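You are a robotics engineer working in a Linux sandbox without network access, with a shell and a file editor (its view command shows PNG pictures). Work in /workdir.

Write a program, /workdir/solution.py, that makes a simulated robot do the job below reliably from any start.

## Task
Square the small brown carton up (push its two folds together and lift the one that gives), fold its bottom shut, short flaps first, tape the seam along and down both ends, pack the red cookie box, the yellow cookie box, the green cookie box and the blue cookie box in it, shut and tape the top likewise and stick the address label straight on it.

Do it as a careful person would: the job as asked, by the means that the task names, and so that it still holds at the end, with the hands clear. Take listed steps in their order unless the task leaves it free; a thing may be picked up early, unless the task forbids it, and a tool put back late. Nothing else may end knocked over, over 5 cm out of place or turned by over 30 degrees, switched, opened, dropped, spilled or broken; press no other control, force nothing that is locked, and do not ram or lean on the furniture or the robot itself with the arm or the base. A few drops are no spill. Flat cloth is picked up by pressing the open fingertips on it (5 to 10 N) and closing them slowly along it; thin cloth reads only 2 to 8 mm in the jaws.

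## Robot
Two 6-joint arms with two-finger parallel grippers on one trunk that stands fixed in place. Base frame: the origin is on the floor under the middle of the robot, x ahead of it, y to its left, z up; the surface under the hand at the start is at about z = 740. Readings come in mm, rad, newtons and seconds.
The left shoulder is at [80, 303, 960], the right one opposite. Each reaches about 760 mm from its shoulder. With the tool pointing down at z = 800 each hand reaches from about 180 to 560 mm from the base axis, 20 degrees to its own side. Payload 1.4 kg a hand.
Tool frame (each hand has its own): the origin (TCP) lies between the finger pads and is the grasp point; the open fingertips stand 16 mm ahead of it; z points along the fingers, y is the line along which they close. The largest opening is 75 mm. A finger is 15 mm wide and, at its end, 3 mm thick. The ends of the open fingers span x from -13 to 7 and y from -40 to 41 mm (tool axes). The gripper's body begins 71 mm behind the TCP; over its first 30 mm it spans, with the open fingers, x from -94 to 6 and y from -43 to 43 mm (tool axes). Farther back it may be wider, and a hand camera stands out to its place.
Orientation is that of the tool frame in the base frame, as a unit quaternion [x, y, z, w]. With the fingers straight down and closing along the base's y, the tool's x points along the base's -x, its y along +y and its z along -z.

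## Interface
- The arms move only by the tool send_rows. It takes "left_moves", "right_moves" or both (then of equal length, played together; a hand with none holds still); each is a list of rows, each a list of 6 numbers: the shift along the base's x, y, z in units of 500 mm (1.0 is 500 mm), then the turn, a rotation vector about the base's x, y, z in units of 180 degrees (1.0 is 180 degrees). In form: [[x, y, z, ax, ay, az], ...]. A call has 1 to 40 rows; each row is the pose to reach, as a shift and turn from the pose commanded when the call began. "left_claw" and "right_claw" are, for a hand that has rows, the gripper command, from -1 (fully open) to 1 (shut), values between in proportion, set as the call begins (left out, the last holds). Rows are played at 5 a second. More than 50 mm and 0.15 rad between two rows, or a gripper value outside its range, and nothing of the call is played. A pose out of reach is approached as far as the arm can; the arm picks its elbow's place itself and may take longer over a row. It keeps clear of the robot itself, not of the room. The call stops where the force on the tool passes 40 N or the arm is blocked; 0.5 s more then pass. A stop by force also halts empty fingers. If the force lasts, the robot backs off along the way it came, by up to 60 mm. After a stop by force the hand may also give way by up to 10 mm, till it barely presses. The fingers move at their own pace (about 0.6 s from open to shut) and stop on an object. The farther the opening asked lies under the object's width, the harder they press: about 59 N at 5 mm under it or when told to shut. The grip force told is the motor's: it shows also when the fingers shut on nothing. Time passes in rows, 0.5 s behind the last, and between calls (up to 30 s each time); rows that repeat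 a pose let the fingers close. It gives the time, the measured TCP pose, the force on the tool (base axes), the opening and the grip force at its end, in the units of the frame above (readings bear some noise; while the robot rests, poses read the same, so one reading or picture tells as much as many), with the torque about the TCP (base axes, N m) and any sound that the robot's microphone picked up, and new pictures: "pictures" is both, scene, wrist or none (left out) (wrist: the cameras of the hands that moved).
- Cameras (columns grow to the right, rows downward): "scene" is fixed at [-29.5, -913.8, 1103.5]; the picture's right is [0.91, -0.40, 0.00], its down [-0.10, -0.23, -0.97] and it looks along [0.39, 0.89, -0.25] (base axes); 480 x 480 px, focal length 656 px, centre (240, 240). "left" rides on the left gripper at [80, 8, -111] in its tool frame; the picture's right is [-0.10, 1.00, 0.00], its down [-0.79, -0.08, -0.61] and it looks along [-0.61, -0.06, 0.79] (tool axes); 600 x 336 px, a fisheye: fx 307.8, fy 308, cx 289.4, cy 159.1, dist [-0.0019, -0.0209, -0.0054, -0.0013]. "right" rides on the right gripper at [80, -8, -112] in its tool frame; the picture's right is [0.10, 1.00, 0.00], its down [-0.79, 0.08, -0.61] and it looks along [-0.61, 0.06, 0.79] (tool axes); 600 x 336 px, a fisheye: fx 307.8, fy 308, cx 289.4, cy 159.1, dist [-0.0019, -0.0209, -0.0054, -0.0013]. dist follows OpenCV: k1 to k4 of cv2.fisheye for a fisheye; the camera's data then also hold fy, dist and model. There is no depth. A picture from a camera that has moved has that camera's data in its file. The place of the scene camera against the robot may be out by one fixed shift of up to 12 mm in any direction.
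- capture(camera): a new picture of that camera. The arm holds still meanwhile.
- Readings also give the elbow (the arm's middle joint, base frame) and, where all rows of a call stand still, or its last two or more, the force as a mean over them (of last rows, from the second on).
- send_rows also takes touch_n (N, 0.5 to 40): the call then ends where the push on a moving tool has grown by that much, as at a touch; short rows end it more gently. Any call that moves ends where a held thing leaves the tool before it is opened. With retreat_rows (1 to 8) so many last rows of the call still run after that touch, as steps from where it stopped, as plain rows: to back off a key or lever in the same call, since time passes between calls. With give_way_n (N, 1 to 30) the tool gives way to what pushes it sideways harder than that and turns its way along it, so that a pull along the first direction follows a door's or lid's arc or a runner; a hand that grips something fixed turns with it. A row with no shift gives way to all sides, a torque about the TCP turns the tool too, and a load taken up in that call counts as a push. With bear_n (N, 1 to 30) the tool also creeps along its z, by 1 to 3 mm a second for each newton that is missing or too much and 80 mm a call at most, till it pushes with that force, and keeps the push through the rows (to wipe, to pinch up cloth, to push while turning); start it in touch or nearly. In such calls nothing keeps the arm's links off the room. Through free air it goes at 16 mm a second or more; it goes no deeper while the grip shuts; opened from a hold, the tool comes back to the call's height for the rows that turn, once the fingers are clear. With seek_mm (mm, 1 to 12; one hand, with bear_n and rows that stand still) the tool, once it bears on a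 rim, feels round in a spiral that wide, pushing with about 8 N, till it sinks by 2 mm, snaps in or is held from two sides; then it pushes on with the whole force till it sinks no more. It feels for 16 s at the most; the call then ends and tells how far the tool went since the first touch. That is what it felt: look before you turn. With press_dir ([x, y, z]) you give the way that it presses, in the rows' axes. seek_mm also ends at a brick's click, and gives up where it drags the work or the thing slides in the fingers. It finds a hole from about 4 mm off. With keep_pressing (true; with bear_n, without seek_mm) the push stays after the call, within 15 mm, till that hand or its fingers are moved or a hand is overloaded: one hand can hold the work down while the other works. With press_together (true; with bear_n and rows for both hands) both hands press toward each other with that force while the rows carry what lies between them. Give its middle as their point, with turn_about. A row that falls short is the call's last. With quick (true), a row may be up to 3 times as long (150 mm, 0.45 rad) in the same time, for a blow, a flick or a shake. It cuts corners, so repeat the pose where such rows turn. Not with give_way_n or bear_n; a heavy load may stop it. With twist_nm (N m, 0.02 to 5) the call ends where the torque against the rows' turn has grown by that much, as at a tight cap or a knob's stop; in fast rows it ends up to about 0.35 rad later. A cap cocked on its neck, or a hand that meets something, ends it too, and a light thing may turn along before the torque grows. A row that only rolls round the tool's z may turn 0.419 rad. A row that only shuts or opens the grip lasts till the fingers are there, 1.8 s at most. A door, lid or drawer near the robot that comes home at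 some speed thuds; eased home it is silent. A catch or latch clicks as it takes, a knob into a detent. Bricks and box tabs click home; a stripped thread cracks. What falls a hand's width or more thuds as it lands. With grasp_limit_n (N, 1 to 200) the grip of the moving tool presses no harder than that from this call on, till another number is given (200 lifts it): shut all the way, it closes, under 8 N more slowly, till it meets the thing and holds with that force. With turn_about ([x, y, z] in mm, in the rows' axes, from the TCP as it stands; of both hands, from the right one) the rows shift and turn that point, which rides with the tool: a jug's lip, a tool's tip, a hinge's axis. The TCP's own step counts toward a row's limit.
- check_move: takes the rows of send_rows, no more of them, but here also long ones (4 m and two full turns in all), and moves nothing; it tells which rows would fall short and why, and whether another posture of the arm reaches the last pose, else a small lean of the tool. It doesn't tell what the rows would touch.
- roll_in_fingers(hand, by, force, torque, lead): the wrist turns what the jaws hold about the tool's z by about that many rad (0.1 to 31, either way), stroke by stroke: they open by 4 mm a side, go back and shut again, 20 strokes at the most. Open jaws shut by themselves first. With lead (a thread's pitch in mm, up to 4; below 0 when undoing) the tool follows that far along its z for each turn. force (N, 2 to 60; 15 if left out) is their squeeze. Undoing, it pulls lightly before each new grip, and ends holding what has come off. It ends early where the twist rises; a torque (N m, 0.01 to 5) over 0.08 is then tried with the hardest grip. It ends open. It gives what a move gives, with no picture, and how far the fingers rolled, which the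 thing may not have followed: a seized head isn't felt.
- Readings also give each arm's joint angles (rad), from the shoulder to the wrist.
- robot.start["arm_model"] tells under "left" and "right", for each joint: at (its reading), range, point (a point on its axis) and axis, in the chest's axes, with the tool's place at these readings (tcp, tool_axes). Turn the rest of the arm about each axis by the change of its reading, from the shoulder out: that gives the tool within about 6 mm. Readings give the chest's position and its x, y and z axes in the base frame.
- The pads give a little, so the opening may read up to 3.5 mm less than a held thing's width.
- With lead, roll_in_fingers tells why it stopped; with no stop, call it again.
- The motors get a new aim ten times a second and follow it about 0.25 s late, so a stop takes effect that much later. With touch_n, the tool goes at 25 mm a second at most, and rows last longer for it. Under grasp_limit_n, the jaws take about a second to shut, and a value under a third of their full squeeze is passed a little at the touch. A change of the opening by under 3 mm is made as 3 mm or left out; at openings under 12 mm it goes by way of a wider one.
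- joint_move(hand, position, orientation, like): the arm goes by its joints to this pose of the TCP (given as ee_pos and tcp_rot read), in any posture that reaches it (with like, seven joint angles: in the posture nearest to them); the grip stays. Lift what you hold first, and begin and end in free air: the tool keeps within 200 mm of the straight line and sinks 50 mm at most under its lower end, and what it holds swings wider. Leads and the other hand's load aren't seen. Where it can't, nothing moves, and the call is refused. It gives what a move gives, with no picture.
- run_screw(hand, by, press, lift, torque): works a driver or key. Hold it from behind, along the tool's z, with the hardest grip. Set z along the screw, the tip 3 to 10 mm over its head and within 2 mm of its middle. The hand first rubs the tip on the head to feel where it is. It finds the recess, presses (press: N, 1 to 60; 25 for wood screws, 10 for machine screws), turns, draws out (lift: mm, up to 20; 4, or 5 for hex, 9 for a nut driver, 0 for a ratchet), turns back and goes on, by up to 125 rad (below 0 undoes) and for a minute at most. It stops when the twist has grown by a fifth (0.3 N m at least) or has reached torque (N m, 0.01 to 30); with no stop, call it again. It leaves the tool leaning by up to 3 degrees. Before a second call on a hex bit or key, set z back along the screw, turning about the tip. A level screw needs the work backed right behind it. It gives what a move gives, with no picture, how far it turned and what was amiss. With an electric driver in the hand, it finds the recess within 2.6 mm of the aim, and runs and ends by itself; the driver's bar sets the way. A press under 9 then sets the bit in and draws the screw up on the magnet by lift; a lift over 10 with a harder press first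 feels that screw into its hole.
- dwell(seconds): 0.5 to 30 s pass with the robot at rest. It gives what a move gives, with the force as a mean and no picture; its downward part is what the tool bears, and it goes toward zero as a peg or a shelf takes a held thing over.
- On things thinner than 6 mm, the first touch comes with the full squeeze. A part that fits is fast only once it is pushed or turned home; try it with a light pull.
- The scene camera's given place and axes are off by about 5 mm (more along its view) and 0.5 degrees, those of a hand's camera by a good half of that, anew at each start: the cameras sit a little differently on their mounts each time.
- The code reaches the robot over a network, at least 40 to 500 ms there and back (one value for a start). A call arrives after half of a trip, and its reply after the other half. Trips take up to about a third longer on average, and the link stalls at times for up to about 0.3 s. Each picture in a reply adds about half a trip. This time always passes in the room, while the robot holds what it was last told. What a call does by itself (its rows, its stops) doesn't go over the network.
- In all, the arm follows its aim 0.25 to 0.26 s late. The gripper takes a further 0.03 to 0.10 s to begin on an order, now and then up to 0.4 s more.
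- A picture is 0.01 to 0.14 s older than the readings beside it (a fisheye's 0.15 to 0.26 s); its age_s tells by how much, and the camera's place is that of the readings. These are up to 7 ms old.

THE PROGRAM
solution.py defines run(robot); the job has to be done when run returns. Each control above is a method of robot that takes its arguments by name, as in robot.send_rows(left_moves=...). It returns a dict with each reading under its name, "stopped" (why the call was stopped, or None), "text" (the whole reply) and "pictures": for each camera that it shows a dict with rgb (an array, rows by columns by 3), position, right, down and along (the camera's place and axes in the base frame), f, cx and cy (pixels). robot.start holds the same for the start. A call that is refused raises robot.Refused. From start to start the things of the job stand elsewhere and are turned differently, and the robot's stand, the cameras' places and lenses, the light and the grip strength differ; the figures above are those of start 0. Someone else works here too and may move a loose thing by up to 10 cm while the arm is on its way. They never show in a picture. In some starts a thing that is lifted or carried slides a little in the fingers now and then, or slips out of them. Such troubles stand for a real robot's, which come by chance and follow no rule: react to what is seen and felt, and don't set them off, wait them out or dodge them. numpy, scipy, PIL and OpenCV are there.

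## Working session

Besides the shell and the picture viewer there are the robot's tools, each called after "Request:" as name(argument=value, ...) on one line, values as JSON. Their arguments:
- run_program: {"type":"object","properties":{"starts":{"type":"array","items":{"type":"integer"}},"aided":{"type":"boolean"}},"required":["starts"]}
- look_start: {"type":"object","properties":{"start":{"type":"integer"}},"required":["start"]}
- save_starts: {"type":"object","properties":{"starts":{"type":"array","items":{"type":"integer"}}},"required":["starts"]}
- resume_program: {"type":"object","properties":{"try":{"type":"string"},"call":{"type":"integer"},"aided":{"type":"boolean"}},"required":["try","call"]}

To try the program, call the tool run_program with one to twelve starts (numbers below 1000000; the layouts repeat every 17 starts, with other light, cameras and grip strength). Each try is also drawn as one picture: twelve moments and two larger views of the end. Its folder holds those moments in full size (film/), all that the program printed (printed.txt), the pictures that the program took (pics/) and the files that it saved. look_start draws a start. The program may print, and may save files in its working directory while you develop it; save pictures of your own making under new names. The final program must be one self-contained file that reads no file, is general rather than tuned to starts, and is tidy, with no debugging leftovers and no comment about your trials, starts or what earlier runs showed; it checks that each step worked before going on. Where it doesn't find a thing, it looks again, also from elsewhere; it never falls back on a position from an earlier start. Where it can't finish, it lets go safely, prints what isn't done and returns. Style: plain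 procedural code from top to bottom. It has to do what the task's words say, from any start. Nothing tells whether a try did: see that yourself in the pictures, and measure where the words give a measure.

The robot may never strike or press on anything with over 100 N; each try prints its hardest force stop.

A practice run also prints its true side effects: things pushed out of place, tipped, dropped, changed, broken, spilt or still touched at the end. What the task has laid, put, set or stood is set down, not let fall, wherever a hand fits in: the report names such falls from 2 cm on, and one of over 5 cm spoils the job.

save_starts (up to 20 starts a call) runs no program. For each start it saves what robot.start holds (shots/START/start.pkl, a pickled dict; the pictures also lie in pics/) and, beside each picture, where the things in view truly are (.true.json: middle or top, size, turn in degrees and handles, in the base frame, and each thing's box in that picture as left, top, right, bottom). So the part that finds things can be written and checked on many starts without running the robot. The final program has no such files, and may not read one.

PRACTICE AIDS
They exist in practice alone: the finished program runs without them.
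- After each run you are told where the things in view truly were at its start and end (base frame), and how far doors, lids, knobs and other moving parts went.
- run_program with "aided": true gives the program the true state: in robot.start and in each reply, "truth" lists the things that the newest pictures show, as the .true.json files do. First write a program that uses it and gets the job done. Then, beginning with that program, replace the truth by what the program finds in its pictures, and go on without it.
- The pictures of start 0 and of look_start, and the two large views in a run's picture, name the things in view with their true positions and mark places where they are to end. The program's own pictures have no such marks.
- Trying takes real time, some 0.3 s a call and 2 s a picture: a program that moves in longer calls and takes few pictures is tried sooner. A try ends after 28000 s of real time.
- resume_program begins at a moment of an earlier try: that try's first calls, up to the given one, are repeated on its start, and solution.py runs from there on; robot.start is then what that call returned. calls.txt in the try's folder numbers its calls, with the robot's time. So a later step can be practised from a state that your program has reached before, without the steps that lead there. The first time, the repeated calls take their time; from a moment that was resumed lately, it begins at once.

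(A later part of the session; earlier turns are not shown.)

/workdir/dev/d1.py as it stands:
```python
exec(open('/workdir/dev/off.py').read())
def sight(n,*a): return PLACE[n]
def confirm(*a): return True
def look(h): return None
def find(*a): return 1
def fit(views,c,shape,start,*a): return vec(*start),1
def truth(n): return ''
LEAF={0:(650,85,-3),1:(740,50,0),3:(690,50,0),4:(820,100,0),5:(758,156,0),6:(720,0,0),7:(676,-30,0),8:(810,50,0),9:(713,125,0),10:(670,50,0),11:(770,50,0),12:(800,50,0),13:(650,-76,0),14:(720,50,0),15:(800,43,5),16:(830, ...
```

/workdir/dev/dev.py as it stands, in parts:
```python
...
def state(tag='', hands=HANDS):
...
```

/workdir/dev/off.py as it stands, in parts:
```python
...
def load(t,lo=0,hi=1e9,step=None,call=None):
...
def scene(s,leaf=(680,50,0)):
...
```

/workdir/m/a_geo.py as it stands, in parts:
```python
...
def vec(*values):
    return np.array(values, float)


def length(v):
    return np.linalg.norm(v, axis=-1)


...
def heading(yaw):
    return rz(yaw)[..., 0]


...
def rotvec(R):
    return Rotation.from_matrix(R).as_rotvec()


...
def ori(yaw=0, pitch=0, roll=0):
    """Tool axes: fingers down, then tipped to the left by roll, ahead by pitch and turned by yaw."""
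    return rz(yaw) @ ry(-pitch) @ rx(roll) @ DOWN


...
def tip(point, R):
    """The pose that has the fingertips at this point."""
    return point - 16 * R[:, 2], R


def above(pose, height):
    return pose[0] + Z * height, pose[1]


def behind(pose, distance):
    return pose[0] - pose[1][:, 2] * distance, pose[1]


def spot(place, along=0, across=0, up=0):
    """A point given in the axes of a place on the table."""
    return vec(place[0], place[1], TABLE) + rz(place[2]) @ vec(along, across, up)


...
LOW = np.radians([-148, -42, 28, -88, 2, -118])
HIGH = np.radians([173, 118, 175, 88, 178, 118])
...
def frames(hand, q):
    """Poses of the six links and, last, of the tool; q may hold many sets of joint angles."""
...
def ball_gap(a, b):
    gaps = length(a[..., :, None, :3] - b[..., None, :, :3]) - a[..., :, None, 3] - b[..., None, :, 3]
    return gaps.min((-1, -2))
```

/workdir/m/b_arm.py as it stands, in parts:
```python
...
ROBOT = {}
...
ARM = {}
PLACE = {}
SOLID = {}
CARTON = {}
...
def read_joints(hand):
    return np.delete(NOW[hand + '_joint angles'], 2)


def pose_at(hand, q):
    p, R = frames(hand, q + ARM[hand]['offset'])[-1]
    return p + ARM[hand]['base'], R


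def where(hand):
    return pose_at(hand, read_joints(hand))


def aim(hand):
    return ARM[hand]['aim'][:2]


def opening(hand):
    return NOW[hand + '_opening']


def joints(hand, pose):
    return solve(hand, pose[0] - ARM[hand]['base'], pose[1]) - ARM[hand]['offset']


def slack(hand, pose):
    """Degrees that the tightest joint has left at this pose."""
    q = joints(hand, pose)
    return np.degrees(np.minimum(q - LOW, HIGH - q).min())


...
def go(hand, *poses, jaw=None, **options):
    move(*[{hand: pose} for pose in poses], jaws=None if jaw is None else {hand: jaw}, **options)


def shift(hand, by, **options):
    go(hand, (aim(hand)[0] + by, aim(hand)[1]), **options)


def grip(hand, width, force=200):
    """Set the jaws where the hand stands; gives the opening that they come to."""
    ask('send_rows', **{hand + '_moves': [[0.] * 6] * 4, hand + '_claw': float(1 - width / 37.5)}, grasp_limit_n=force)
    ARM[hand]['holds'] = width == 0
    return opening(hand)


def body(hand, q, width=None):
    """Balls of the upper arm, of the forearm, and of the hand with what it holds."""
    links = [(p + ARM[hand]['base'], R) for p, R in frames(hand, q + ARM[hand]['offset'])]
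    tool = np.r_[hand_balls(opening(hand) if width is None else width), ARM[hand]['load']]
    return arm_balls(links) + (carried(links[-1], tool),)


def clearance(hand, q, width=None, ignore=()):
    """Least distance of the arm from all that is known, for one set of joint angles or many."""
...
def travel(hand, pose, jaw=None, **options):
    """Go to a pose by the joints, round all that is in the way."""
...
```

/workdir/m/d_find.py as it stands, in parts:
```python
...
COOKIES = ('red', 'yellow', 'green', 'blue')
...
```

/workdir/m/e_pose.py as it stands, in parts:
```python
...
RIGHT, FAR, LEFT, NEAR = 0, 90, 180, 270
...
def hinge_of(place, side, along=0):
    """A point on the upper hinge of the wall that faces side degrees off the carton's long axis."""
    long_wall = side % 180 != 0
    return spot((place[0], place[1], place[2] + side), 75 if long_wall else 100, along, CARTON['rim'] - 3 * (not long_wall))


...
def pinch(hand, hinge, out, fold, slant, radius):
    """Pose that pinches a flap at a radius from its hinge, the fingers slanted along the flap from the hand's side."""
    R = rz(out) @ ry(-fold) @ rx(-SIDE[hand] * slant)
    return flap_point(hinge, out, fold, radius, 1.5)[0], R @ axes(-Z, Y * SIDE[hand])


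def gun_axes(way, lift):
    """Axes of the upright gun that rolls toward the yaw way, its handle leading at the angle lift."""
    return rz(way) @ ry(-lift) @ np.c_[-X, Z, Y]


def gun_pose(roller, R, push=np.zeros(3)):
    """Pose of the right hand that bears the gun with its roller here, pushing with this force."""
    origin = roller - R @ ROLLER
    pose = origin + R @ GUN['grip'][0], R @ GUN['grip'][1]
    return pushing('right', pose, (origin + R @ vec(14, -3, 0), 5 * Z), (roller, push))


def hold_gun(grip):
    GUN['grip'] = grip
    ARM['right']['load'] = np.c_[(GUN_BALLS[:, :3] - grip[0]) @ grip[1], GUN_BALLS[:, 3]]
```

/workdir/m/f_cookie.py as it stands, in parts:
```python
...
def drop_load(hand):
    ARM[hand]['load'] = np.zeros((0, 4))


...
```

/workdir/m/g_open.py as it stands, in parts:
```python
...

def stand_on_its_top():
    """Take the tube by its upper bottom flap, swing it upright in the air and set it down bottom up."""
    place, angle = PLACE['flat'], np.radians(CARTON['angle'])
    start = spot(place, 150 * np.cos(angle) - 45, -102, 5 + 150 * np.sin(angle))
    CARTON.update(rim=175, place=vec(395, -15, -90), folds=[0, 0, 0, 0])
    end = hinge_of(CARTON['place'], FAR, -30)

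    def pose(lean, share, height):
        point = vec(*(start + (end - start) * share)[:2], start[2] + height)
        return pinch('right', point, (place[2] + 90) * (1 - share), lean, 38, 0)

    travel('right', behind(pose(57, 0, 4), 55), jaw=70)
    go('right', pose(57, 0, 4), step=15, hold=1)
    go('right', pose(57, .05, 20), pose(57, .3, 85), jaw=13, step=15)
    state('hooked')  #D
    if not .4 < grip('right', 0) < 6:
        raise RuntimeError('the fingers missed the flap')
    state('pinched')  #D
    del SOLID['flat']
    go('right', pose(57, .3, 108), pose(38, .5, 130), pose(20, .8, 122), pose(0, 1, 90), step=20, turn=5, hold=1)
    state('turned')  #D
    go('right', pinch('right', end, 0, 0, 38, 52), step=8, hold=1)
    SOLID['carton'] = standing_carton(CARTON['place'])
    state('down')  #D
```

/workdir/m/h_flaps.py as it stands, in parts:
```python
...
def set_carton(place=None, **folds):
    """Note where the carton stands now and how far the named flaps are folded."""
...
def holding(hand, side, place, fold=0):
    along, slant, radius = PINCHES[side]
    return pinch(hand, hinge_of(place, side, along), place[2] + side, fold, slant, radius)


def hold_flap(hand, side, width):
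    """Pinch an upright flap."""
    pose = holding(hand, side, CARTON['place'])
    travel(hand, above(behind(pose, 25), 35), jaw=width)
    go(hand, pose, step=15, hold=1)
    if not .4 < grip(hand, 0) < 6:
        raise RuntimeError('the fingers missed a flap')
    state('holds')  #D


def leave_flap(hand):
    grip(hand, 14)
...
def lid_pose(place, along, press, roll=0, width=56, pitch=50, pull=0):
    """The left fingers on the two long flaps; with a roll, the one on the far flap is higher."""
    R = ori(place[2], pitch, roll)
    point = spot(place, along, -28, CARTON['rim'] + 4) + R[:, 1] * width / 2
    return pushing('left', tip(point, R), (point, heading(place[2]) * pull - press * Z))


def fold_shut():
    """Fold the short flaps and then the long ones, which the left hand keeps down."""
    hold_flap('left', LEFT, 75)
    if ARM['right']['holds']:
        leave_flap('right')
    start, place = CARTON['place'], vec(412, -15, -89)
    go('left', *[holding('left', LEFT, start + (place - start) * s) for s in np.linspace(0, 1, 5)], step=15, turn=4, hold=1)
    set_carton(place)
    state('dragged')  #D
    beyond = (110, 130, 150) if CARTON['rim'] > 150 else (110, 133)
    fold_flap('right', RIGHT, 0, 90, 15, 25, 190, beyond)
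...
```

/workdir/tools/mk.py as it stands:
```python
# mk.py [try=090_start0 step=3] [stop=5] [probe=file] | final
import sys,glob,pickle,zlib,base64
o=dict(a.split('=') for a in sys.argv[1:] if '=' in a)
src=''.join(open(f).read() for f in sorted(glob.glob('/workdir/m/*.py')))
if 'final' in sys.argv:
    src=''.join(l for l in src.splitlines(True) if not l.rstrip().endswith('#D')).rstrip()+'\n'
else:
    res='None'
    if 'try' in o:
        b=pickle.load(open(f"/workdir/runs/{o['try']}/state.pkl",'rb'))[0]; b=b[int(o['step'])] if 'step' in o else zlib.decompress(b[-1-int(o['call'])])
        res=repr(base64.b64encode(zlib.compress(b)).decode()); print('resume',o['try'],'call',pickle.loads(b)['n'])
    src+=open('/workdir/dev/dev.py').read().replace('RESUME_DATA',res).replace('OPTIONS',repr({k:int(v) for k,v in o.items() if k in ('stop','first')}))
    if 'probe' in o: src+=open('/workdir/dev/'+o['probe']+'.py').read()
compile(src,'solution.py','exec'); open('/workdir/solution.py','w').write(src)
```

```bash
cd /workdir && python3 - <<'E'
p='m/g_open.py'; s=open(p).read()
a=s.index("def stand_on_its_top")
s=s[:a]+'''def stand_on_its_top():
    """Take the tube by its upper bottom flap, swing it upright in the air and set it down bottom up."""
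    place, angle = PLACE['flat'], np.radians(CARTON['angle'])
    start = spot(place, 150 * np.cos(angle) - 45, -98, 5 + 150 * np.sin(angle))
    tipped = start + heading(place[2] + 90) * 70 + Z * 85
    CARTON.update(rim=175, place=vec(388, -15, -90), folds=[0, 0, 0, 0])
    end = hinge_of(CARTON['place'], FAR, -30)

    def pose(point, lean=57, share=0):
        return pinch('right', point + (end - tipped) * (share, share, 0), (place[2] + 90) * (1 - share), lean, 38, 0)

    travel('right', behind(pose(start + 4 * Z), 58), jaw=70)
    go('right', pose(start + 4 * Z), step=15, hold=1)
    go('right', pose(start + 20 * Z + 8 * X), pose(tipped), jaw=13, step=15)
    if not .4 < grip('right', 0) < 10:
        raise RuntimeError('the fingers missed the flap')
    state('pinched')  #D
    del SOLID['flat']
    go('right', *[pose(tipped + Z * up, lean, share) for up, lean, share in ((30, 57, 0), (55, 38, .3), (50, 20, .7), (18, 4, 1))],
       step=20, turn=5, hold=1)
    state('turned')  #D
    go('right', pinch('right', end, 0, 0, 38, 44), step=8, hold=1)
    state('down')  #D
    shift('right', Z * (where('right')[0] - aim('right')[0] - 6))
    set_carton()
    CARTON['shear'] = -11


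'''
open(p,'w').write(s)
p='m/h_flaps.py'; s=open(p).read()
s=s.replace('''    pose = holding(hand, side, CARTON['place'])
    travel(hand, above(behind(pose, 25), 35), jaw=width)
    go(hand, pose, step=15, hold=1)
    if not .4 < grip(hand, 0) < 6:
        raise RuntimeError('the fingers missed a flap')
''','''    pose = holding(hand, side, CARTON['place'])
    first = pose[0] + heading(CARTON['place'][2] + side) * off, pose[1]
    travel(hand, above(behind(first, 25), 35), jaw=width)
    go(hand, first, step=15, hold=1)
    grip(hand, 0)
    go(hand, pose, step=8, hold=2)
    if not .4 < opening(hand) < 10:
        raise RuntimeError('the fingers missed a flap')
''').replace('''def hold_flap(hand, side, width):
    """Pinch an upright flap."""''','''def hold_flap(hand, side, width, off=0):
    """Pinch an upright flap that may stand this far off its square place, and draw it there."""''')
s=s.replace("hold_flap('left', LEFT, 75)","hold_flap('left', LEFT, 75, 13 * ARM['right']['holds'])")
open(p,'w').write(s)
E
sed -i "/CARTON\['shear'\] = -11/d" m/g_open.py
cat > /tmp/a.py <<'E'
exec(open('/workdir/dev/d1.py').read())
scene(0,LEAF[0])
for c in COOKIES+('flat','gun'): del SOLID[c]
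for rim in (175,103):
 for place in ((412,-15,-89),(412,-50,-89),(412,-15,-75),(412,-15,-60)):
  for p in (0,15,28):
    CARTON.update(rim=rim,folds=[90]*4); set_carton(place); hold_gun((vec(-40,-18,0),ori(180,p)))
    o=[]
    for s,z,e in ((114.5,-50,78),(114.5,0,62),(55,11.5,55),(-98,11.5,45),(-114.5,-50,30),(-114.5,-50,52),(-135,-50,52)):
        P=gun_pose(spot(place,s,0,rim+3+z),gun_axes(place[2]+180,e)); q=joints('right',P); m=np.degrees(np.minimum(q-LOW,HIGH-q))
        o.append('J%d:%d/%d'%(m.argmin()+1,m.min(),clearance('right',q,22,('carton','arm'))))
    print(rim,place,p,*o)
E
tools/o
```

```text
175 (412, -15, -89) 0 J2:30/116 J5:36/115 J5:28/84 J5:18/55 J3:1/62 J5:18/59 J5:17/59
175 (412, -15, -89) 15 J4:4/109 J4:19/121 J4:20/89 J5:31/57 J5:30/58 J4:22/63 J4:25/63
175 (412, -15, -89) 28 J4:-27/58 J4:-5/107 J4:0/100 J4:17/65 J4:22/37 J4:4/53 J4:7/53
175 (412, -50, -89) 0 J2:24/116 J2:30/130 J5:31/97 J5:19/53 J5:17/63 J5:19/57 J5:19/58
175 (412, -50, -89) 15 J4:7/110 J4:21/137 J4:21/102 J4:30/56 J4:29/58 J4:17/63 J4:20/63
175 (412, -50, -89) 28 J4:-27/59 J4:-4/107 J4:0/113 J4:12/65 J4:15/37 J4:0/53 J4:2/53
175 (412, -15, -75) 0 J2:30/116 J2:32/138 J2:43/95 J5:28/28 J5:25/26 J5:29/30 J5:27/27
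175 (412, -15, -75) 15 J4:10/116 J4:24/148 J4:25/105 J4:30/34 J4:26/32 J4:18/37 J4:20/35
175 (412, -15, -75) 28 J4:-20/71 J4:0/114 J4:3/118 J4:13/45 J4:13/28 J4:0/48 J4:2/47
175 (412, -15, -60) 0 J3:34/104 J2:31/134 J2:36/114 J5:40/17 J5:35/-4 J5:41/20 J5:39/10
175 (412, -15, -60) 15 J4:10/104 J4:25/134 J4:27/129 J4:26/27 J4:16/6 J4:13/28 J4:15/19
175 (412, -15, -60) 28 J4:-18/94 J4:-1/124 J4:4/123 J4:9/42 J4:3/23 J4:-5/41 J4:-3/31
103 (412, -15, -89) 0 J3:21/44 J4:34/94 J5:28/85 J5:18/61 J3:4/32 J5:18/44 J5:17/44
103 (412, -15, -89) 15 J4:-21/38 J4:-2/81 J4:3/85 J4:22/65 J4:29/2 J4:12/24 J4:16/24
103 (412, -15, -89) 28 J4:-50/-6 J4:-27/37 J4:-17/45 J4:6/40 J4:15/1 J4:-4/4 J4:0/5
103 (412, -50, -89) 0 J3:16/44 J3:29/94 J5:31/95 J5:19/60 J5:17/32 J5:19/44 J5:19/44
103 (412, -50, -89) 15 J4:-23/39 J4:-2/82 J4:2/85 J4:17/66 J4:21/1 J4:7/24 J4:10/23
103 (412, -50, -89) 28 J4:-53/-8 J4:-30/37 J4:-20/45 J4:1/40 J4:7/0 J4:-10/2 J4:-6/3
103 (412, -15, -75) 0 J3:21/44 J3:31/94 J4:35/95 J5:28/32 J5:25/18 J5:29/38 J5:27/35
103 (412, -15, -75) 15 J4:-16/44 J4:1/88 J4:5/89 J4:17/40 J4:17/-18 J4:6/17 J4:9/17
103 (412, -15, -75) 28 J4:-43/16 J4:-24/48 J4:-16/50 J4:0/33 J4:3/-41 J4:-10/-21 J4:-7/-23
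103 (412, -15, -60) 0 J4:22/44 J3:30/92 J4:34/106 J4:36/16 J4:24/0 J4:26/19 J4:28/10
103 (412, -15, -60) 15 J4:-12/44 J4:2/92 J4:6/93 J4:11/27 J4:4/-15 J4:0/21 J4:1/21
103 (412, -15, -60) 28 J4:-38/44 J4:-23/64 J4:-17/55 J4:-5/36 J4:-7/-41 J4:-18/-19 J4:-16/-20
```

```bash
cd /workdir && cat > /tmp/a.py <<'E'
exec(open('/workdir/dev/d1.py').read())
scene(0,LEAF[0])
for c in COOKIES+('flat','gun'): del SOLID[c]
for rim in (175,103):
 for place in ((412,-30,-89),(412,-30,-81)):
    CARTON.update(rim=rim,folds=[90]*4); set_carton(place); hold_gun((vec(-40,-18,0),ori(180,3)))
    B=np.concatenate([np.concatenate(body('right',joints('right',gun_pose(spot(place,s,0,rim+3+z),gun_axes(place[2]+180,e))),22)) for s,z,e in ((-98,11.5,45),(-117,-5,42),(-114.5,-50,30),(-114.5,-50,52))])
    res=[]
    for along in (0,35,70):
      for yaw in range(-150,61,30):
        for pitch in (-30,-15,0,15,30):
            P=tip(spot(place,along,0,rim+4),ori(yaw,pitch)); q=joints('left',P); sl=slack('left',P)
            if sl>3: res.append((round(ball_gap(np.concatenate(body('left',q,56)),B)),along,yaw,pitch,round(sl),round(slack('left',above(P,30))),[round(ball_gap(b,B)) for b in body('left',q,56)]))
    res.sort(reverse=True); print(rim,place)
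    for r in res[:4]: print('  ',*r)
    o=[]
    for pitch in (30,50,65):
        L=np.concatenate(body('left',joints('left',lid_pose(place,-50,0,pitch=pitch)),56))
        o.append((pitch,round(slack('left',lid_pose(place,-50,0,pitch=pitch))),[round(ball_gap(L,np.concatenate(body('right',joints('right',gun_pose(spot(place,s,0,rim+14.5),gun_axes(place[2]+180,e))),22)))) for s,e in ((100,60),(70,58),(50,58),(30,58))]))
    print(o)
E
tools/o
```

```text
175 (412, -30, -89)
   -3 0 -30 30 48 41 [-3, 2, 16]
   -9 0 -60 30 47 40 [-9, -5, 5]
   -15 0 0 30 36 29 [-15, 8, 25]
   -16 35 -30 30 44 37 [-16, 7, 50]
[(30, 35, [41, 8, -7, -20]), (50, 45, [68, 45, 34, 18]), (65, 31, [89, 63, 53, 43])]
175 (412, -30, -81)
   -20 0 -30 30 48 41 [-20, -12, 0]
   -24 0 -60 30 47 40 [-24, -13, -2]
   -42 0 0 30 36 29 [-42, -11, 21]
   -48 35 -30 30 43 36 [-48, -12, 33]
[(30, 41, [38, 4, -11, -25]), (50, 50, [68, 45, 34, 18]), (65, 38, [89, 63, 53, 43])]
103 (412, -30, -89)
   13 0 -30 30 62 56 [13, 36, 16]
   5 0 -60 30 62 56 [9, 34, 5]
   3 0 0 30 50 44 [3, 33, 25]
   1 35 -30 30 56 52 [1, 31, 50]
[(30, 50, [41, 8, -7, -20]), (50, 45, [68, 45, 34, 18]), (65, 31, [89, 63, 53, 43])]
103 (412, -30, -81)
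   -3 0 -30 30 62 56 [-3, 32, 0]
   -5 0 -60 30 62 56 [-5, 33, -2]
   -16 0 0 30 50 44 [-16, 38, 21]
   -22 35 -30 30 55 51 [-22, 36, 33]
[(30, 56, [38, 4, -11, -25]), (50, 50, [68, 45, 34, 18]), (65, 38, [89, 63, 53, 43])]
```

```bash
cd /workdir && cat > /tmp/a.py <<'E'
exec(open('/workdir/dev/d1.py').read())
from scipy.optimize import differential_evolution as de
scene(0,LEAF[0])
for c in COOKIES+('flat','gun','label','leaflet'): del SOLID[c]
def ev(v,rim,show=0):
    x,y,a,p,along,across,yaw,pitch,roll=v; place=(x,y,a); hold_gun((vec(-40,-18,0),ori(180,p)))
    Q=np.array([joints('right',gun_pose(spot(place,s,0,rim+3+z),gun_axes(a+180,e))) for s,z,e in ((-98,11.5,45),(-114.5,-50,30),(-114.5,-50,52),(114.5,-50,78))])
    m=np.degrees(np.minimum(Q-LOW,HIGH-Q).min(1))
    B=np.concatenate(body('right',Q[:3],22),-2).reshape(-1,4)
    P=tip(spot(place,along,across,rim+4),ori(yaw,pitch,roll)); q=joints('left',P); sl=slack('left',P)
    g=[ball_gap(b,B) for b in body('left',q,30)]; cl=clearance('right',Q,22,('carton','arm')).min()
    if show: print(rim,np.round(v),'slack',m.round(),round(sl),'gap',np.round(g),'cl',round(cl))
    return -min(min(g),6*m[:NE].min(),6*sl,3*cl)
for NE,bx in ((4,[(380,450),(-120,60),(-110,-70),(-10,30)]),(3,[(380,450),(-120,60),(-110,-70),(-10,30)]),(4,[(380,450),(-120,120),(-50,40),(-20,30)])):
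  for rim in (175,103):
    r=de(ev,bx+[(-60,80),(-40,60),(-120,60),(-20,60),(-25,25)],args=(rim,),maxiter=40,popsize=8,seed=1,polish=False); ev(r.x,rim,1)
E
time tools/o
```

```text
175 [436.  41. -84.  16.  35. -25. -21.  40.   8.] slack [34.  7. 31.  5.] 59 gap [37. 28. 46.] cl 59
103 [440.  -6. -87.   6.  14. -30.  -6.  28. -10.] slack [27.  9. 26.  7.] 63 gap [36. 34. 36.] cl 31
175 [415.  25. -92.  27.  39.  -4.  10.  33. -10.] slack [ 26.  16.  15. -27.] 50 gap [44. 43. 46.] cl 47
103 [447.  31. -88.  27.  58.   3.   4.  32. -17.] slack [ 19.  12.  10. -37.] 67 gap [60. 57. 62.] cl 21
175 [448. 110.   4.  -2.  75.  58. -44.  22.  -8.] slack [32. 18. 32. 21.] 22 gap [111. 117. 118.] cl 35
103 [441.  92.   7. -20.  18. -15. -56.  39. -13.] slack [28.  9. 26. 10.] 55 gap [151.  85.  51.] cl 12
real	0m49.629s
user	0m49.746s
sys	0m0.069s
```

```bash
cd /workdir && cat > dev/p.py <<'E'
def probe():
    out=[]; dice=np.random.default_rng(0)
    for place,p,rim,e in (((420,-10,-87),8,175,30),((420,-10,-87),8,175,52),((420,-10,-87),5,103,30),((420,20,-87),16,175,35),((420,-30,-87),0,175,50)):
        hold_gun((vec(-40,-18,0),ori(180,p))); drop_load('right')
        P=gun_pose(spot(place,-114.5,0,rim-47),gun_axes(place[2]+180,e))[:2]
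        H=pose_at('left',np.radians([10,-25,95,-40,90,0]))
        travel('left',H); travel('right',P,jaw=22,hold=2)
        for k in range(40):
            G=tip(spot(place,*dice.uniform((-20,-40),(90,40)),rim-30),ori(*dice.uniform((-50,15,-15),(15,55,15))))
            p0,R0,_=ARM['left']['sent']; W=[above(G,h) for h in (230,120,90,60,45,30,15,0)]
            r=ROBOT['link'].check_move(left_moves=[np.r_[(w[0]-p0)/500,rotvec(w[1]@R0.T)/np.pi].tolist() for w in W])
            out.append((read_joints('right'),W,r['text']))
    pickle.dump(out,open('cm.pkl','wb'))
E
python3 tools/mk.py stop=0 probe=p; cat > /tmp/a.py <<'E'
exec(open('/workdir/dev/off.py').read())
for q in ([10,-25,95,-40,90,0],[10,-25,95,40,90,0]): P=pose_at('left',np.radians(q)); print(P[0],P[1][:,2])
E
tools/o
```

```text
[ 332.2  252.  1525.5] [ 0.5 -0.1  0.9]
[ 383.9  242.9 1215.9] [ 0.9 -0.2 -0.3]
```

```bash
cd /workdir && sed -i 's/\[10,-25,95,-40,90,0\]/[10,-25,90,55,90,0]/' dev/p.py && python3 tools/mk.py stop=0 probe=p
```

```text
(no output)
```

Request:
run_program(starts=[4], aided=true)

```text
start 4: the program ran to its end; ended at 75 s after 210 calls; force stops 0; side effects: none; picture: runs/099_start4/film.png
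truly, at the start (base frame, mm): small brown carton middle [456.0, 30.0, 741.0], turned -101.0 degrees; red cookie box middle [437.0, 376.0, 759.0], turned -102.0 degrees; small brown carton inside top [412.0, 39.0, 818.0], turned -101.0 degrees; yellow cookie box middle [543.0, 223.0, 759.0], turned 1.0 degrees; green cookie box middle [688.0, 219.0, 759.0], turned 95.0 degrees; blue cookie box middle [632.0, -95.0, 759.0], turned -161.0 degrees; address label middle [447.0, -472.0, 815.0], turned -91.0 degrees; small brown carton left bottom flap middle [378.0, 71.0, 748.0], turned to 0.0 degrees (shut 90.0, open 0.0); label feeder middle [473.0, -472.0, 777.0], turned -91.0 degrees; small brown carton front bottom flap middle [370.0, 47.0, 741.0], turned to 0.0 degrees (shut 90.0, open 0.0); small brown carton left wall middle [461.0, 55.0, 748.0], turned to 2.0 degrees (shut 90.0, open 0.0); red tape gun middle [425.0, -311.0, 769.0], turned 6.0 degrees; small brown carton left top flap middle [544.0, 38.0, 748.0], turned to 0.0 degrees (shut 90.0, open 0.0); small brown carton front top flap middle [542.0, 13.0, 741.0], turned to 0.0 degrees (shut 90.0, open 0.0); small brown carton back bottom flap middle [340.0, -100.0, 750.0], turned to 0.0 degrees (shut 90.0, open 0.0); small brown carton right bottom flap middle [339.0, -125.0, 744.0], turned to -0.0 degrees (shut 90.0, open 0.0)
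truly, at the end (base frame, mm): small brown carton middle [456.0, 30.0, 741.0], turned -101.0 degrees; red cookie box middle [437.0, 376.0, 759.0], turned -102.0 degrees; small brown carton inside top [412.0, 39.0, 818.0], turned -101.0 degrees; yellow cookie box middle [543.0, 223.0, 759.0], turned 1.0 degrees; green cookie box middle [688.0, 219.0, 759.0], turned 95.0 degrees; blue cookie box middle [632.0, -95.0, 759.0], turned -161.0 degrees; address label middle [447.0, -472.0, 815.0], turned -91.0 degrees; small brown carton left bottom flap middle [378.0, 71.0, 748.0], turned to 0.0 degrees (shut 90.0, open 0.0); small brown carton left wall middle [461.0, 55.0, 748.0], turned to 2.0 degrees (shut 90.0, open 0.0); small brown carton front bottom flap middle [370.0, 47.0, 741.0], turned to 0.0 degrees (shut 90.0, open 0.0); small brown carton left top flap middle [544.0, 38.0, 748.0], turned to 0.0 degrees (shut 90.0, open 0.0); small brown carton front top flap middle [542.0, 13.0, 741.0], turned to 0.0 degrees (shut 90.0, open 0.0); small brown carton back bottom flap middle [340.0, -100.0, 750.0], turned to 0.0 degrees (shut 90.0, open 0.0); small brown carton back wall middle [427.0, -117.0, 750.0], turned to 178.0 degrees (shut 90.0, open 0.0); small brown carton back top flap middle [513.0, -134.0, 750.0], turned to 0.0 degrees (shut 90.0, open 0.0)
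truly, parts that move: small brown carton left bottom flap turns from 90 (shut) to 0 (open) degrees: 0 at the start, 0 to 0 on the way, 0 at the end; small brown carton front bottom flap turns from 90 (shut) to 0 (open) degrees: 0 at the start, 0 to 0 on the way, 0 at the end; small brown carton left wall turns from 90 (shut) to 0 (open) degrees: 2 at the start, 2 to 2 on the way, 2 at the end; small brown carton left top flap turns from 90 (shut) to 0 (open) degrees: 0 at the start, 0 to 0 on the way, 0 at the end; small brown carton front top flap turns from 90 (shut) to 0 (open) degrees: 0 at the start, 0 to 0 on the way, 0 at the end; small brown carton back bottom flap turns from 90 (shut) to 0 (open) degrees: 0 at the start, 0 to 0 on the way, 0 at the end; small brown carton right bottom flap turns from 90 (shut) to 0 (open) degrees: -0 at the start, -0 to -0 on the way, -0 at the end; small brown carton right wall turns from 90 (shut) to 0 (open) degrees: 2 at the start, 2 to 2 on the way, 2 at the end
OK to 0 # 0
```

```bash
cd /workdir && cat > /tmp/a.py <<'E'
exec(open('/workdir/dev/off.py').read())
D=pickle.load(open('/workdir/runs/099_start4/cm.pkl','rb'))
print(D[0][2][:400]); print(D[3][2][:400])
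rows=[]
for q,W,t in D:
    B=body('right',q,22)
    bad=[int(k) for k in re.findall(r'row (\d+)',t)]
    first=min(bad) if bad else 9
    for k,w in enumerate(W[:first],1):
        L=body('left',joints('left',w),75); G=np.array([[ball_gap(a,b) for b in B] for a in L])
        rows.append((k==first,G.min(),G.argmin()))
rows=np.array(rows)
for pair in np.unique(rows[:,2]):
    r=rows[rows[:,2]==pair]; print(divmod(int(pair),3),'ok',np.sort(r[r[:,0]==0,1]).round()[:8],'bad',np.sort(r[r[:,0]==1,1]).round()[-10:], len(r[r[:,0]==1]))
E
W=420 tools/o
```

```text
left hand would fall short: row 1, 2, 3, 4, 5 (row 1: joint 4 at its end (1 is at the shoulder); short by 128.0 mm and 0.384 rad; another posture of the arm reaches the last pose)
left hand would fall short: row 1, 2 (row 1: joint 4 at its end (1 is at the shoulder); short by 72.0 mm and 0.157 rad; another posture of the arm reaches the last pose)
(0, 1) ok [-2.  6.  7.  7.  8. 11. 14. 15.] bad [21. 22. 22. 23. 23. 26. 26. 26. 27. 27.] 142
(1, 1) ok [12. 16. 17. 19. 19. 23. 23. 25.] bad [10. 11. 15. 29. 30. 31. 33. 34.] 8
(2, 0) ok [38. 38. 41. 48. 52. 53. 61.] bad [20. 35.] 2
(2, 1) ok [ 1.  6. 14. 14. 18. 20. 22. 26.] bad [-24.   3.  13.  16.  23.  36.  50.] 7
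(2, 2) ok [-26. -26. -25. -17. -17. -16. -16. -14.] bad [-23.  -9.  -8.] 3
```

```bash
cd /workdir && cat > /tmp/a.py <<'E'
exec(open('/workdir/dev/off.py').read())
from collections import Counter
D=pickle.load(open('/workdir/runs/099_start4/cm.pkl','rb'))
print(Counter(re.sub(r'[\d.]+','',t.split('(row')[1].split(';')[0]) if '(row' in t else t for _,_,t in D))
rows=[]
for q,W,t in D:
    B=body('right',q,22)
    m=re.search(r'short: row ([\d, ]+)',t); bad=[int(k) for k in m[1].split(',')] if m else []
    for k,w in enumerate(W,1):
        if slack('left',w)<2: continue
        L=body('left',joints('left',w),75); G=np.array([[ball_gap(a,b) for b in B] for a in L])
        rows.append((k in bad,*G.ravel()))
rows=np.array(rows); ok=rows[rows[:,0]==0,1:]; bad=rows[rows[:,0]==1,1:]
print(len(ok),len(bad)); print('min ok gaps',ok.min(0).reshape(3,3).round())
for j in range(9):
    r=bad[bad.argmin(1)==j]
    if len(r): print(divmod(j,3),len(r),np.sort(r[:,j]).round()[-10:])
for r in bad[np.argsort(-bad.min(1))[:6]]: print(r.round())
E
tools/o
```

```text
Counter({' : joint  at its end ( is at the shoulder)': 106, ' : the arm would meet the other arm': 47, 'every row is in reach': 38, " : the arm can't take that pose from this posture": 9})
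799 394
min ok gaps [[ 77. -13.  14.]
 [ 52.  -4.  37.]
 [ 27.   1. -26.]]
(0, 1) 265 [28. 28. 28. 29. 30. 31. 35. 38. 39. 41.]
(1, 1) 90 [33. 33. 34. 34. 35. 43. 43. 45. 48. 51.]
(2, 0) 8 [20. 24. 28. 30. 35. 41. 42. 46.]
(2, 1) 22 [24. 25. 31. 33. 36. 37. 40. 40. 50. 51.]
(2, 2) 9 [-28. -27. -23. -13. -12. -11.  -9.  -8.   3.]
[211.  53.  56. 106.  59. 181.  70.  51.  82.]
[209.  52.  55.  99.  51. 175.  79.  61.  77.]
[237.  50.  59. 184.  99. 155. 145.  50. 107.]
[228.  49.  58. 120.  48. 128. 119.  57.  82.]
[193.  54.  61.  89.  53. 200.  46.  63. 136.]
[250.  62.  70. 135.  45. 113. 141.  66.  50.]
```

```bash
cd /workdir && cat > /tmp/a.py <<'E'
exec(open('/workdir/dev/off.py').read())
D=pickle.load(open('/workdir/runs/099_start4/cm.pkl','rb'))
names=['up','fore','fore2','w','w2','cyl','axis','cam','el-w5','w5-tcp','w4-tcp','el-w6']
def segs(h,q):
    L=frames(h,q); P=lambda k,*v:L[k][0]+L[k][1]@vec(*v); T=L[6][0]
    S=[(L[1][0],L[2][0]),(L[2][0],L[3][0]),(P(2,0,0,60),L[3][0]),(L[3][0],L[4][0]),(L[4][0],P(3,74,0,70)),(L[4][0],P(6,-44,0,-70)),(P(6,0,0,-130),T),(P(6,0,0,-124),P(6,90,0,-124)),(L[2][0],L[4][0]),(L[4][0],T),(L[3][0],T),(L[2][0],L[5][0])]
    return np.array([np.linspace(a,b,25) for a,b in S])
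F=[];Yb=[]
for q,W,t in D:
    B=segs('right',q)
    m=re.search(r'short: row ([\d, ]+)',t); bad=[int(k) for k in m[1].split(',')] if m else []
    for k,w in enumerate(W,1):
        if slack('left',w)<4: continue
        if k in bad and (k-1 in bad and k+1 in bad+[9] or k==1 and 2 in bad and 'other arm' not in t): continue
        A=segs('left',joints('left',w)); F.append(length(A[:,None,:,None]-B[None,:,None]).min((2,3)).ravel()); Yb.append(k in bad)
F=np.array(F);Yb=np.array(Yb); print(Yb.sum(),(~Yb).sum())
lo=F[~Yb].min(0); left=Yb.copy()
for _ in range(6):
    n=(F[left]<lo).sum(0); o=np.argsort(-n)[:4]
    print([(names[j//12],names[j%12],round(lo[j]),n[j]) for j in o]); left&=~(F[:,o[0]]<lo[o[0]])
    if not left.any(): break
print(left.sum())
for a in range(8): print(names[a],lo.reshape(12,12)[a,:8].round())
E
tools/o
```

```text
66 798
[('up', 'w2', 78, np.int64(4)), ('w4-tcp', 'w', 140, np.int64(4)), ('up', 'w', 87, np.int64(3)), ('up', 'fore', 85, np.int64(3))]
[('w4-tcp', 'w', 140, np.int64(4)), ('up', 'fore', 85, np.int64(3)), ('up', 'w4-tcp', 88, np.int64(3)), ('up', 'w', 87, np.int64(3))]
[('up', 'fore', 85, np.int64(3)), ('up', 'w', 87, np.int64(3)), ('up', 'w4-tcp', 88, np.int64(3)), ('up', 'el-w5', 68, np.int64(3))]
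[('w2', 'up', 155, np.int64(2)), ('cyl', 'up', 155, np.int64(2)), ('el-w5', 'fore2', 48, np.int64(2)), ('w5-tcp', 'up', 155, np.int64(2))]
[('el-w5', 'fore2', 48, np.int64(2)), ('up', 'up', 167, np.int64(1)), ('fore', 'fore2', 59, np.int64(1)), ('fore', 'up', 117, np.int64(1))]
[('up', 'up', 167, np.int64(1)), ('fore', 'up', 117, np.int64(1)), ('fore2', 'cyl', 120, np.int64(1)), ('fore', 'w5-tcp', 113, np.int64(1))]
50
up [167.  85.  74.  87.  78. 106. 143. 148.]
fore [117.  79.  59.  95.  53. 113. 128. 129.]
fore2 [136.  95.  75. 118.  80. 120. 128. 137.]
w [146. 108.  90. 140. 111. 119. 112. 133.]
w2 [155. 119. 116. 168. 143. 132. 112. 133.]
cyl [155. 119. 116. 168. 143. 132. 112. 133.]
axis [149. 115. 115. 148. 143. 111. 100.  96.]
cam [95. 61. 61. 95. 94. 80. 45. 20.]
```

```bash
cd /workdir && cat > /tmp/a.py <<'E'
exec(open('/workdir/dev/off.py').read())
D=pickle.load(open('/workdir/runs/099_start4/cm.pkl','rb'))
from collections import Counter
for i0 in range(0,200,40):
  C=Counter(); o=[]
  for q,W,t in D[i0:i0+40]:
    B=body('right',q,22)
    m=re.search(r'short: row ([\d, ]+)',t); bad=[int(k) for k in m[1].split(',')] if m else []
    s=''
    for k,w in enumerate(W,1):
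        G=np.array([[ball_gap(a,b) for b in B] for a in body('left',joints('left',w),75)])
        c='.' if k not in bad else 'j' if slack('left',w)<2 else 'x'; s+=c
        if c=='x' and '.' in s and s[-2]=='.': o.append((round(G.min()),divmod(int(G.argmin()),3)))
    C[s]+=1
  print(np.degrees(q).round(),dict(C)); print('  ',o)
E
W=330 tools/o
```

```text
[ 73.  68.  52. -39. 153. -68.] {'jjjjx...': 2, 'jjjjjjjj': 5, 'jx......': 5, '.xxxxxxx': 1, 'jj......': 1, '........': 9, '.....xxx': 2, 'j.......': 4, 'jjjjjjjx': 3, '...xxxxx': 2, 'jjjxxxxx': 3, 'jjjjxxxx': 1, 'jjjjxx..': 1, 'xxxxxxxx': 1}
   [(13, (2, 1)), (31, (1, 1)), (33, (1, 1)), (34, (1, 1)), (30, (1, 1))]
[ 70.  50.  78. -50. 151. -50.] {'jjxxxxxx': 4, 'jxxxxxxx': 3, '......xx': 1, '.......x': 3, 'jjjjjjxx': 1, 'j.......': 5, 'jjjjjxxx': 1, 'jjjjjjjj': 2, 'jx......': 8, 'x.......': 1, 'jjjxxxxx': 2, 'jx.....x': 1, 'jx...xxx': 1, 'jjjjjjjx': 2, 'jxx.....': 1, 'j.xxxxxx': 1, 'jjjjxxxx': 2, '..xxxxxx': 1}
   [(-23, (2, 2)), (10, (1, 1)), (15, (1, 1)), (0, (0, 1)), (5, (1, 1)), (23, (1, 1)), (-8, (2, 2)), (11, (1, 1))]
[ 73.  77.  48. -41. 155. -65.] {'jj......': 5, 'jjjjxxxx': 1, 'jjjjjjjj': 1, 'j.......': 9, 'jx......': 5, '........': 15, 'jjj.....': 1, '......xx': 1, 'jx.....x': 1, 'jjjjjxxx': 1}
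   [(29, (1, 1)), (6, (0, 1))]
[ 72.  70.  51. -46. 145. -69.] {'........': 14, 'jx......': 10, 'j.......': 4, 'jj......': 1, 'jjxxxxxx': 2, 'jjj.....': 2, 'jjjjjxxx': 2, 'jjxxx...': 1, 'jjjxxxxx': 1, 'xxxxxxxx': 1, '.xxxxxxx': 1, 'jxxxxxxx': 1}
   [(20, (2, 0))]
[ 70.  47.  75. -32. 157. -40.] {'jxxxxxxx': 8, 'j.......': 2, 'jjjxxxxx': 4, 'jjjjjxxx': 2, 'xxxxxxxx': 3, 'jjjjjjjj': 10, 'jjjjjjxx': 1, 'jxx.xxxx': 1, '.......x': 1, 'jjxxxxxx': 2, '.xxxxxxx': 2, 'x.......': 1, 'jjjjxxxx': 1, 'jx.xxxxx': 1, 'jx.....x': 1}
   [(7, (0, 1)), (-9, (2, 2)), (16, (2, 1)), (3, (2, 1)), (5, (1, 1)), (-5, (1, 1))]
```

```bash
cd /workdir && cat > /tmp/a.py <<'E'
exec(open('/workdir/dev/off.py').read())
D=pickle.load(open('/workdir/runs/099_start4/cm.pkl','rb'))
names=['up','fore','fore2','w','w2','cyl','axis','cam','plate','elbow']; n=len(names)
def segs(h,q):
    L=frames(h,q); P=lambda k,*v:L[k][0]+L[k][1]@vec(*v); T=L[6][0]
    S=[(L[1][0],L[2][0]),(L[2][0],L[3][0]),(P(2,0,0,60),L[3][0]),(L[3][0],L[4][0]),(L[4][0],P(3,74,0,70)),(L[4][0],P(6,-44,0,-70)),(P(6,0,0,-130),T),(P(6,88,0,-124),P(6,90,0,-124)),(P(6,-90,0,-77),P(6,0,0,-77)),(P(2,0,-35,0),P(2,0,35,0))]
    return np.array([np.linspace(a,b,25) for a,b in S])
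F=[];Yb=[]
for q,W,t in D:
    B=segs('right',q)
    m=re.search(r'short: row ([\d, ]+)',t); bad=[int(k) for k in m[1].split(',')] if m else []
    for k,w in enumerate(W,1):
        if k<3 or slack('left',W[k-2])<4: continue
        if k in bad and not all(j in bad for j in range(k,9)): continue
        A=segs('left',joints('left',w)); F.append(length(A[:,None,:,None]-B[None,:,None]).min((2,3)).ravel()); Yb.append(k in bad)
F=np.array(F);Yb=np.array(Yb); print(Yb.sum(),(~Yb).sum())
lo=F[~Yb].min(0); left=Yb.copy()
for _ in range(5):
    c=(F[left]<lo).sum(0); o=np.argsort(-c)[:4]
    print([(names[j//n],names[j%n],round(lo[j]),int(c[j])) for j in o]); left&=~(F[:,o[0]]<lo[o[0]])
    if not left.any(): break
print(left.sum())
E
tools/o
```

```text
282 670
[('elbow', 'w', 137, 137), ('elbow', 'cyl', 137, 134), ('elbow', 'w2', 73, 129), ('up', 'w2', 80, 111)]
[('up', 'w2', 80, 33), ('w', 'w', 140, 28), ('w2', 'w', 168, 25), ('cyl', 'w', 168, 25)]
[('w', 'w', 140, 28), ('w2', 'w', 168, 25), ('cyl', 'w', 168, 25), ('axis', 'w', 156, 23)]
[('w2', 'elbow', 123, 22), ('cyl', 'up', 155, 22), ('cyl', 'elbow', 123, 22), ('w2', 'up', 155, 22)]
[('elbow', 'up', 150, 10), ('up', 'fore2', 74, 9), ('elbow', 'fore', 107, 9), ('elbow', 'fore2', 76, 9)]
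52
```

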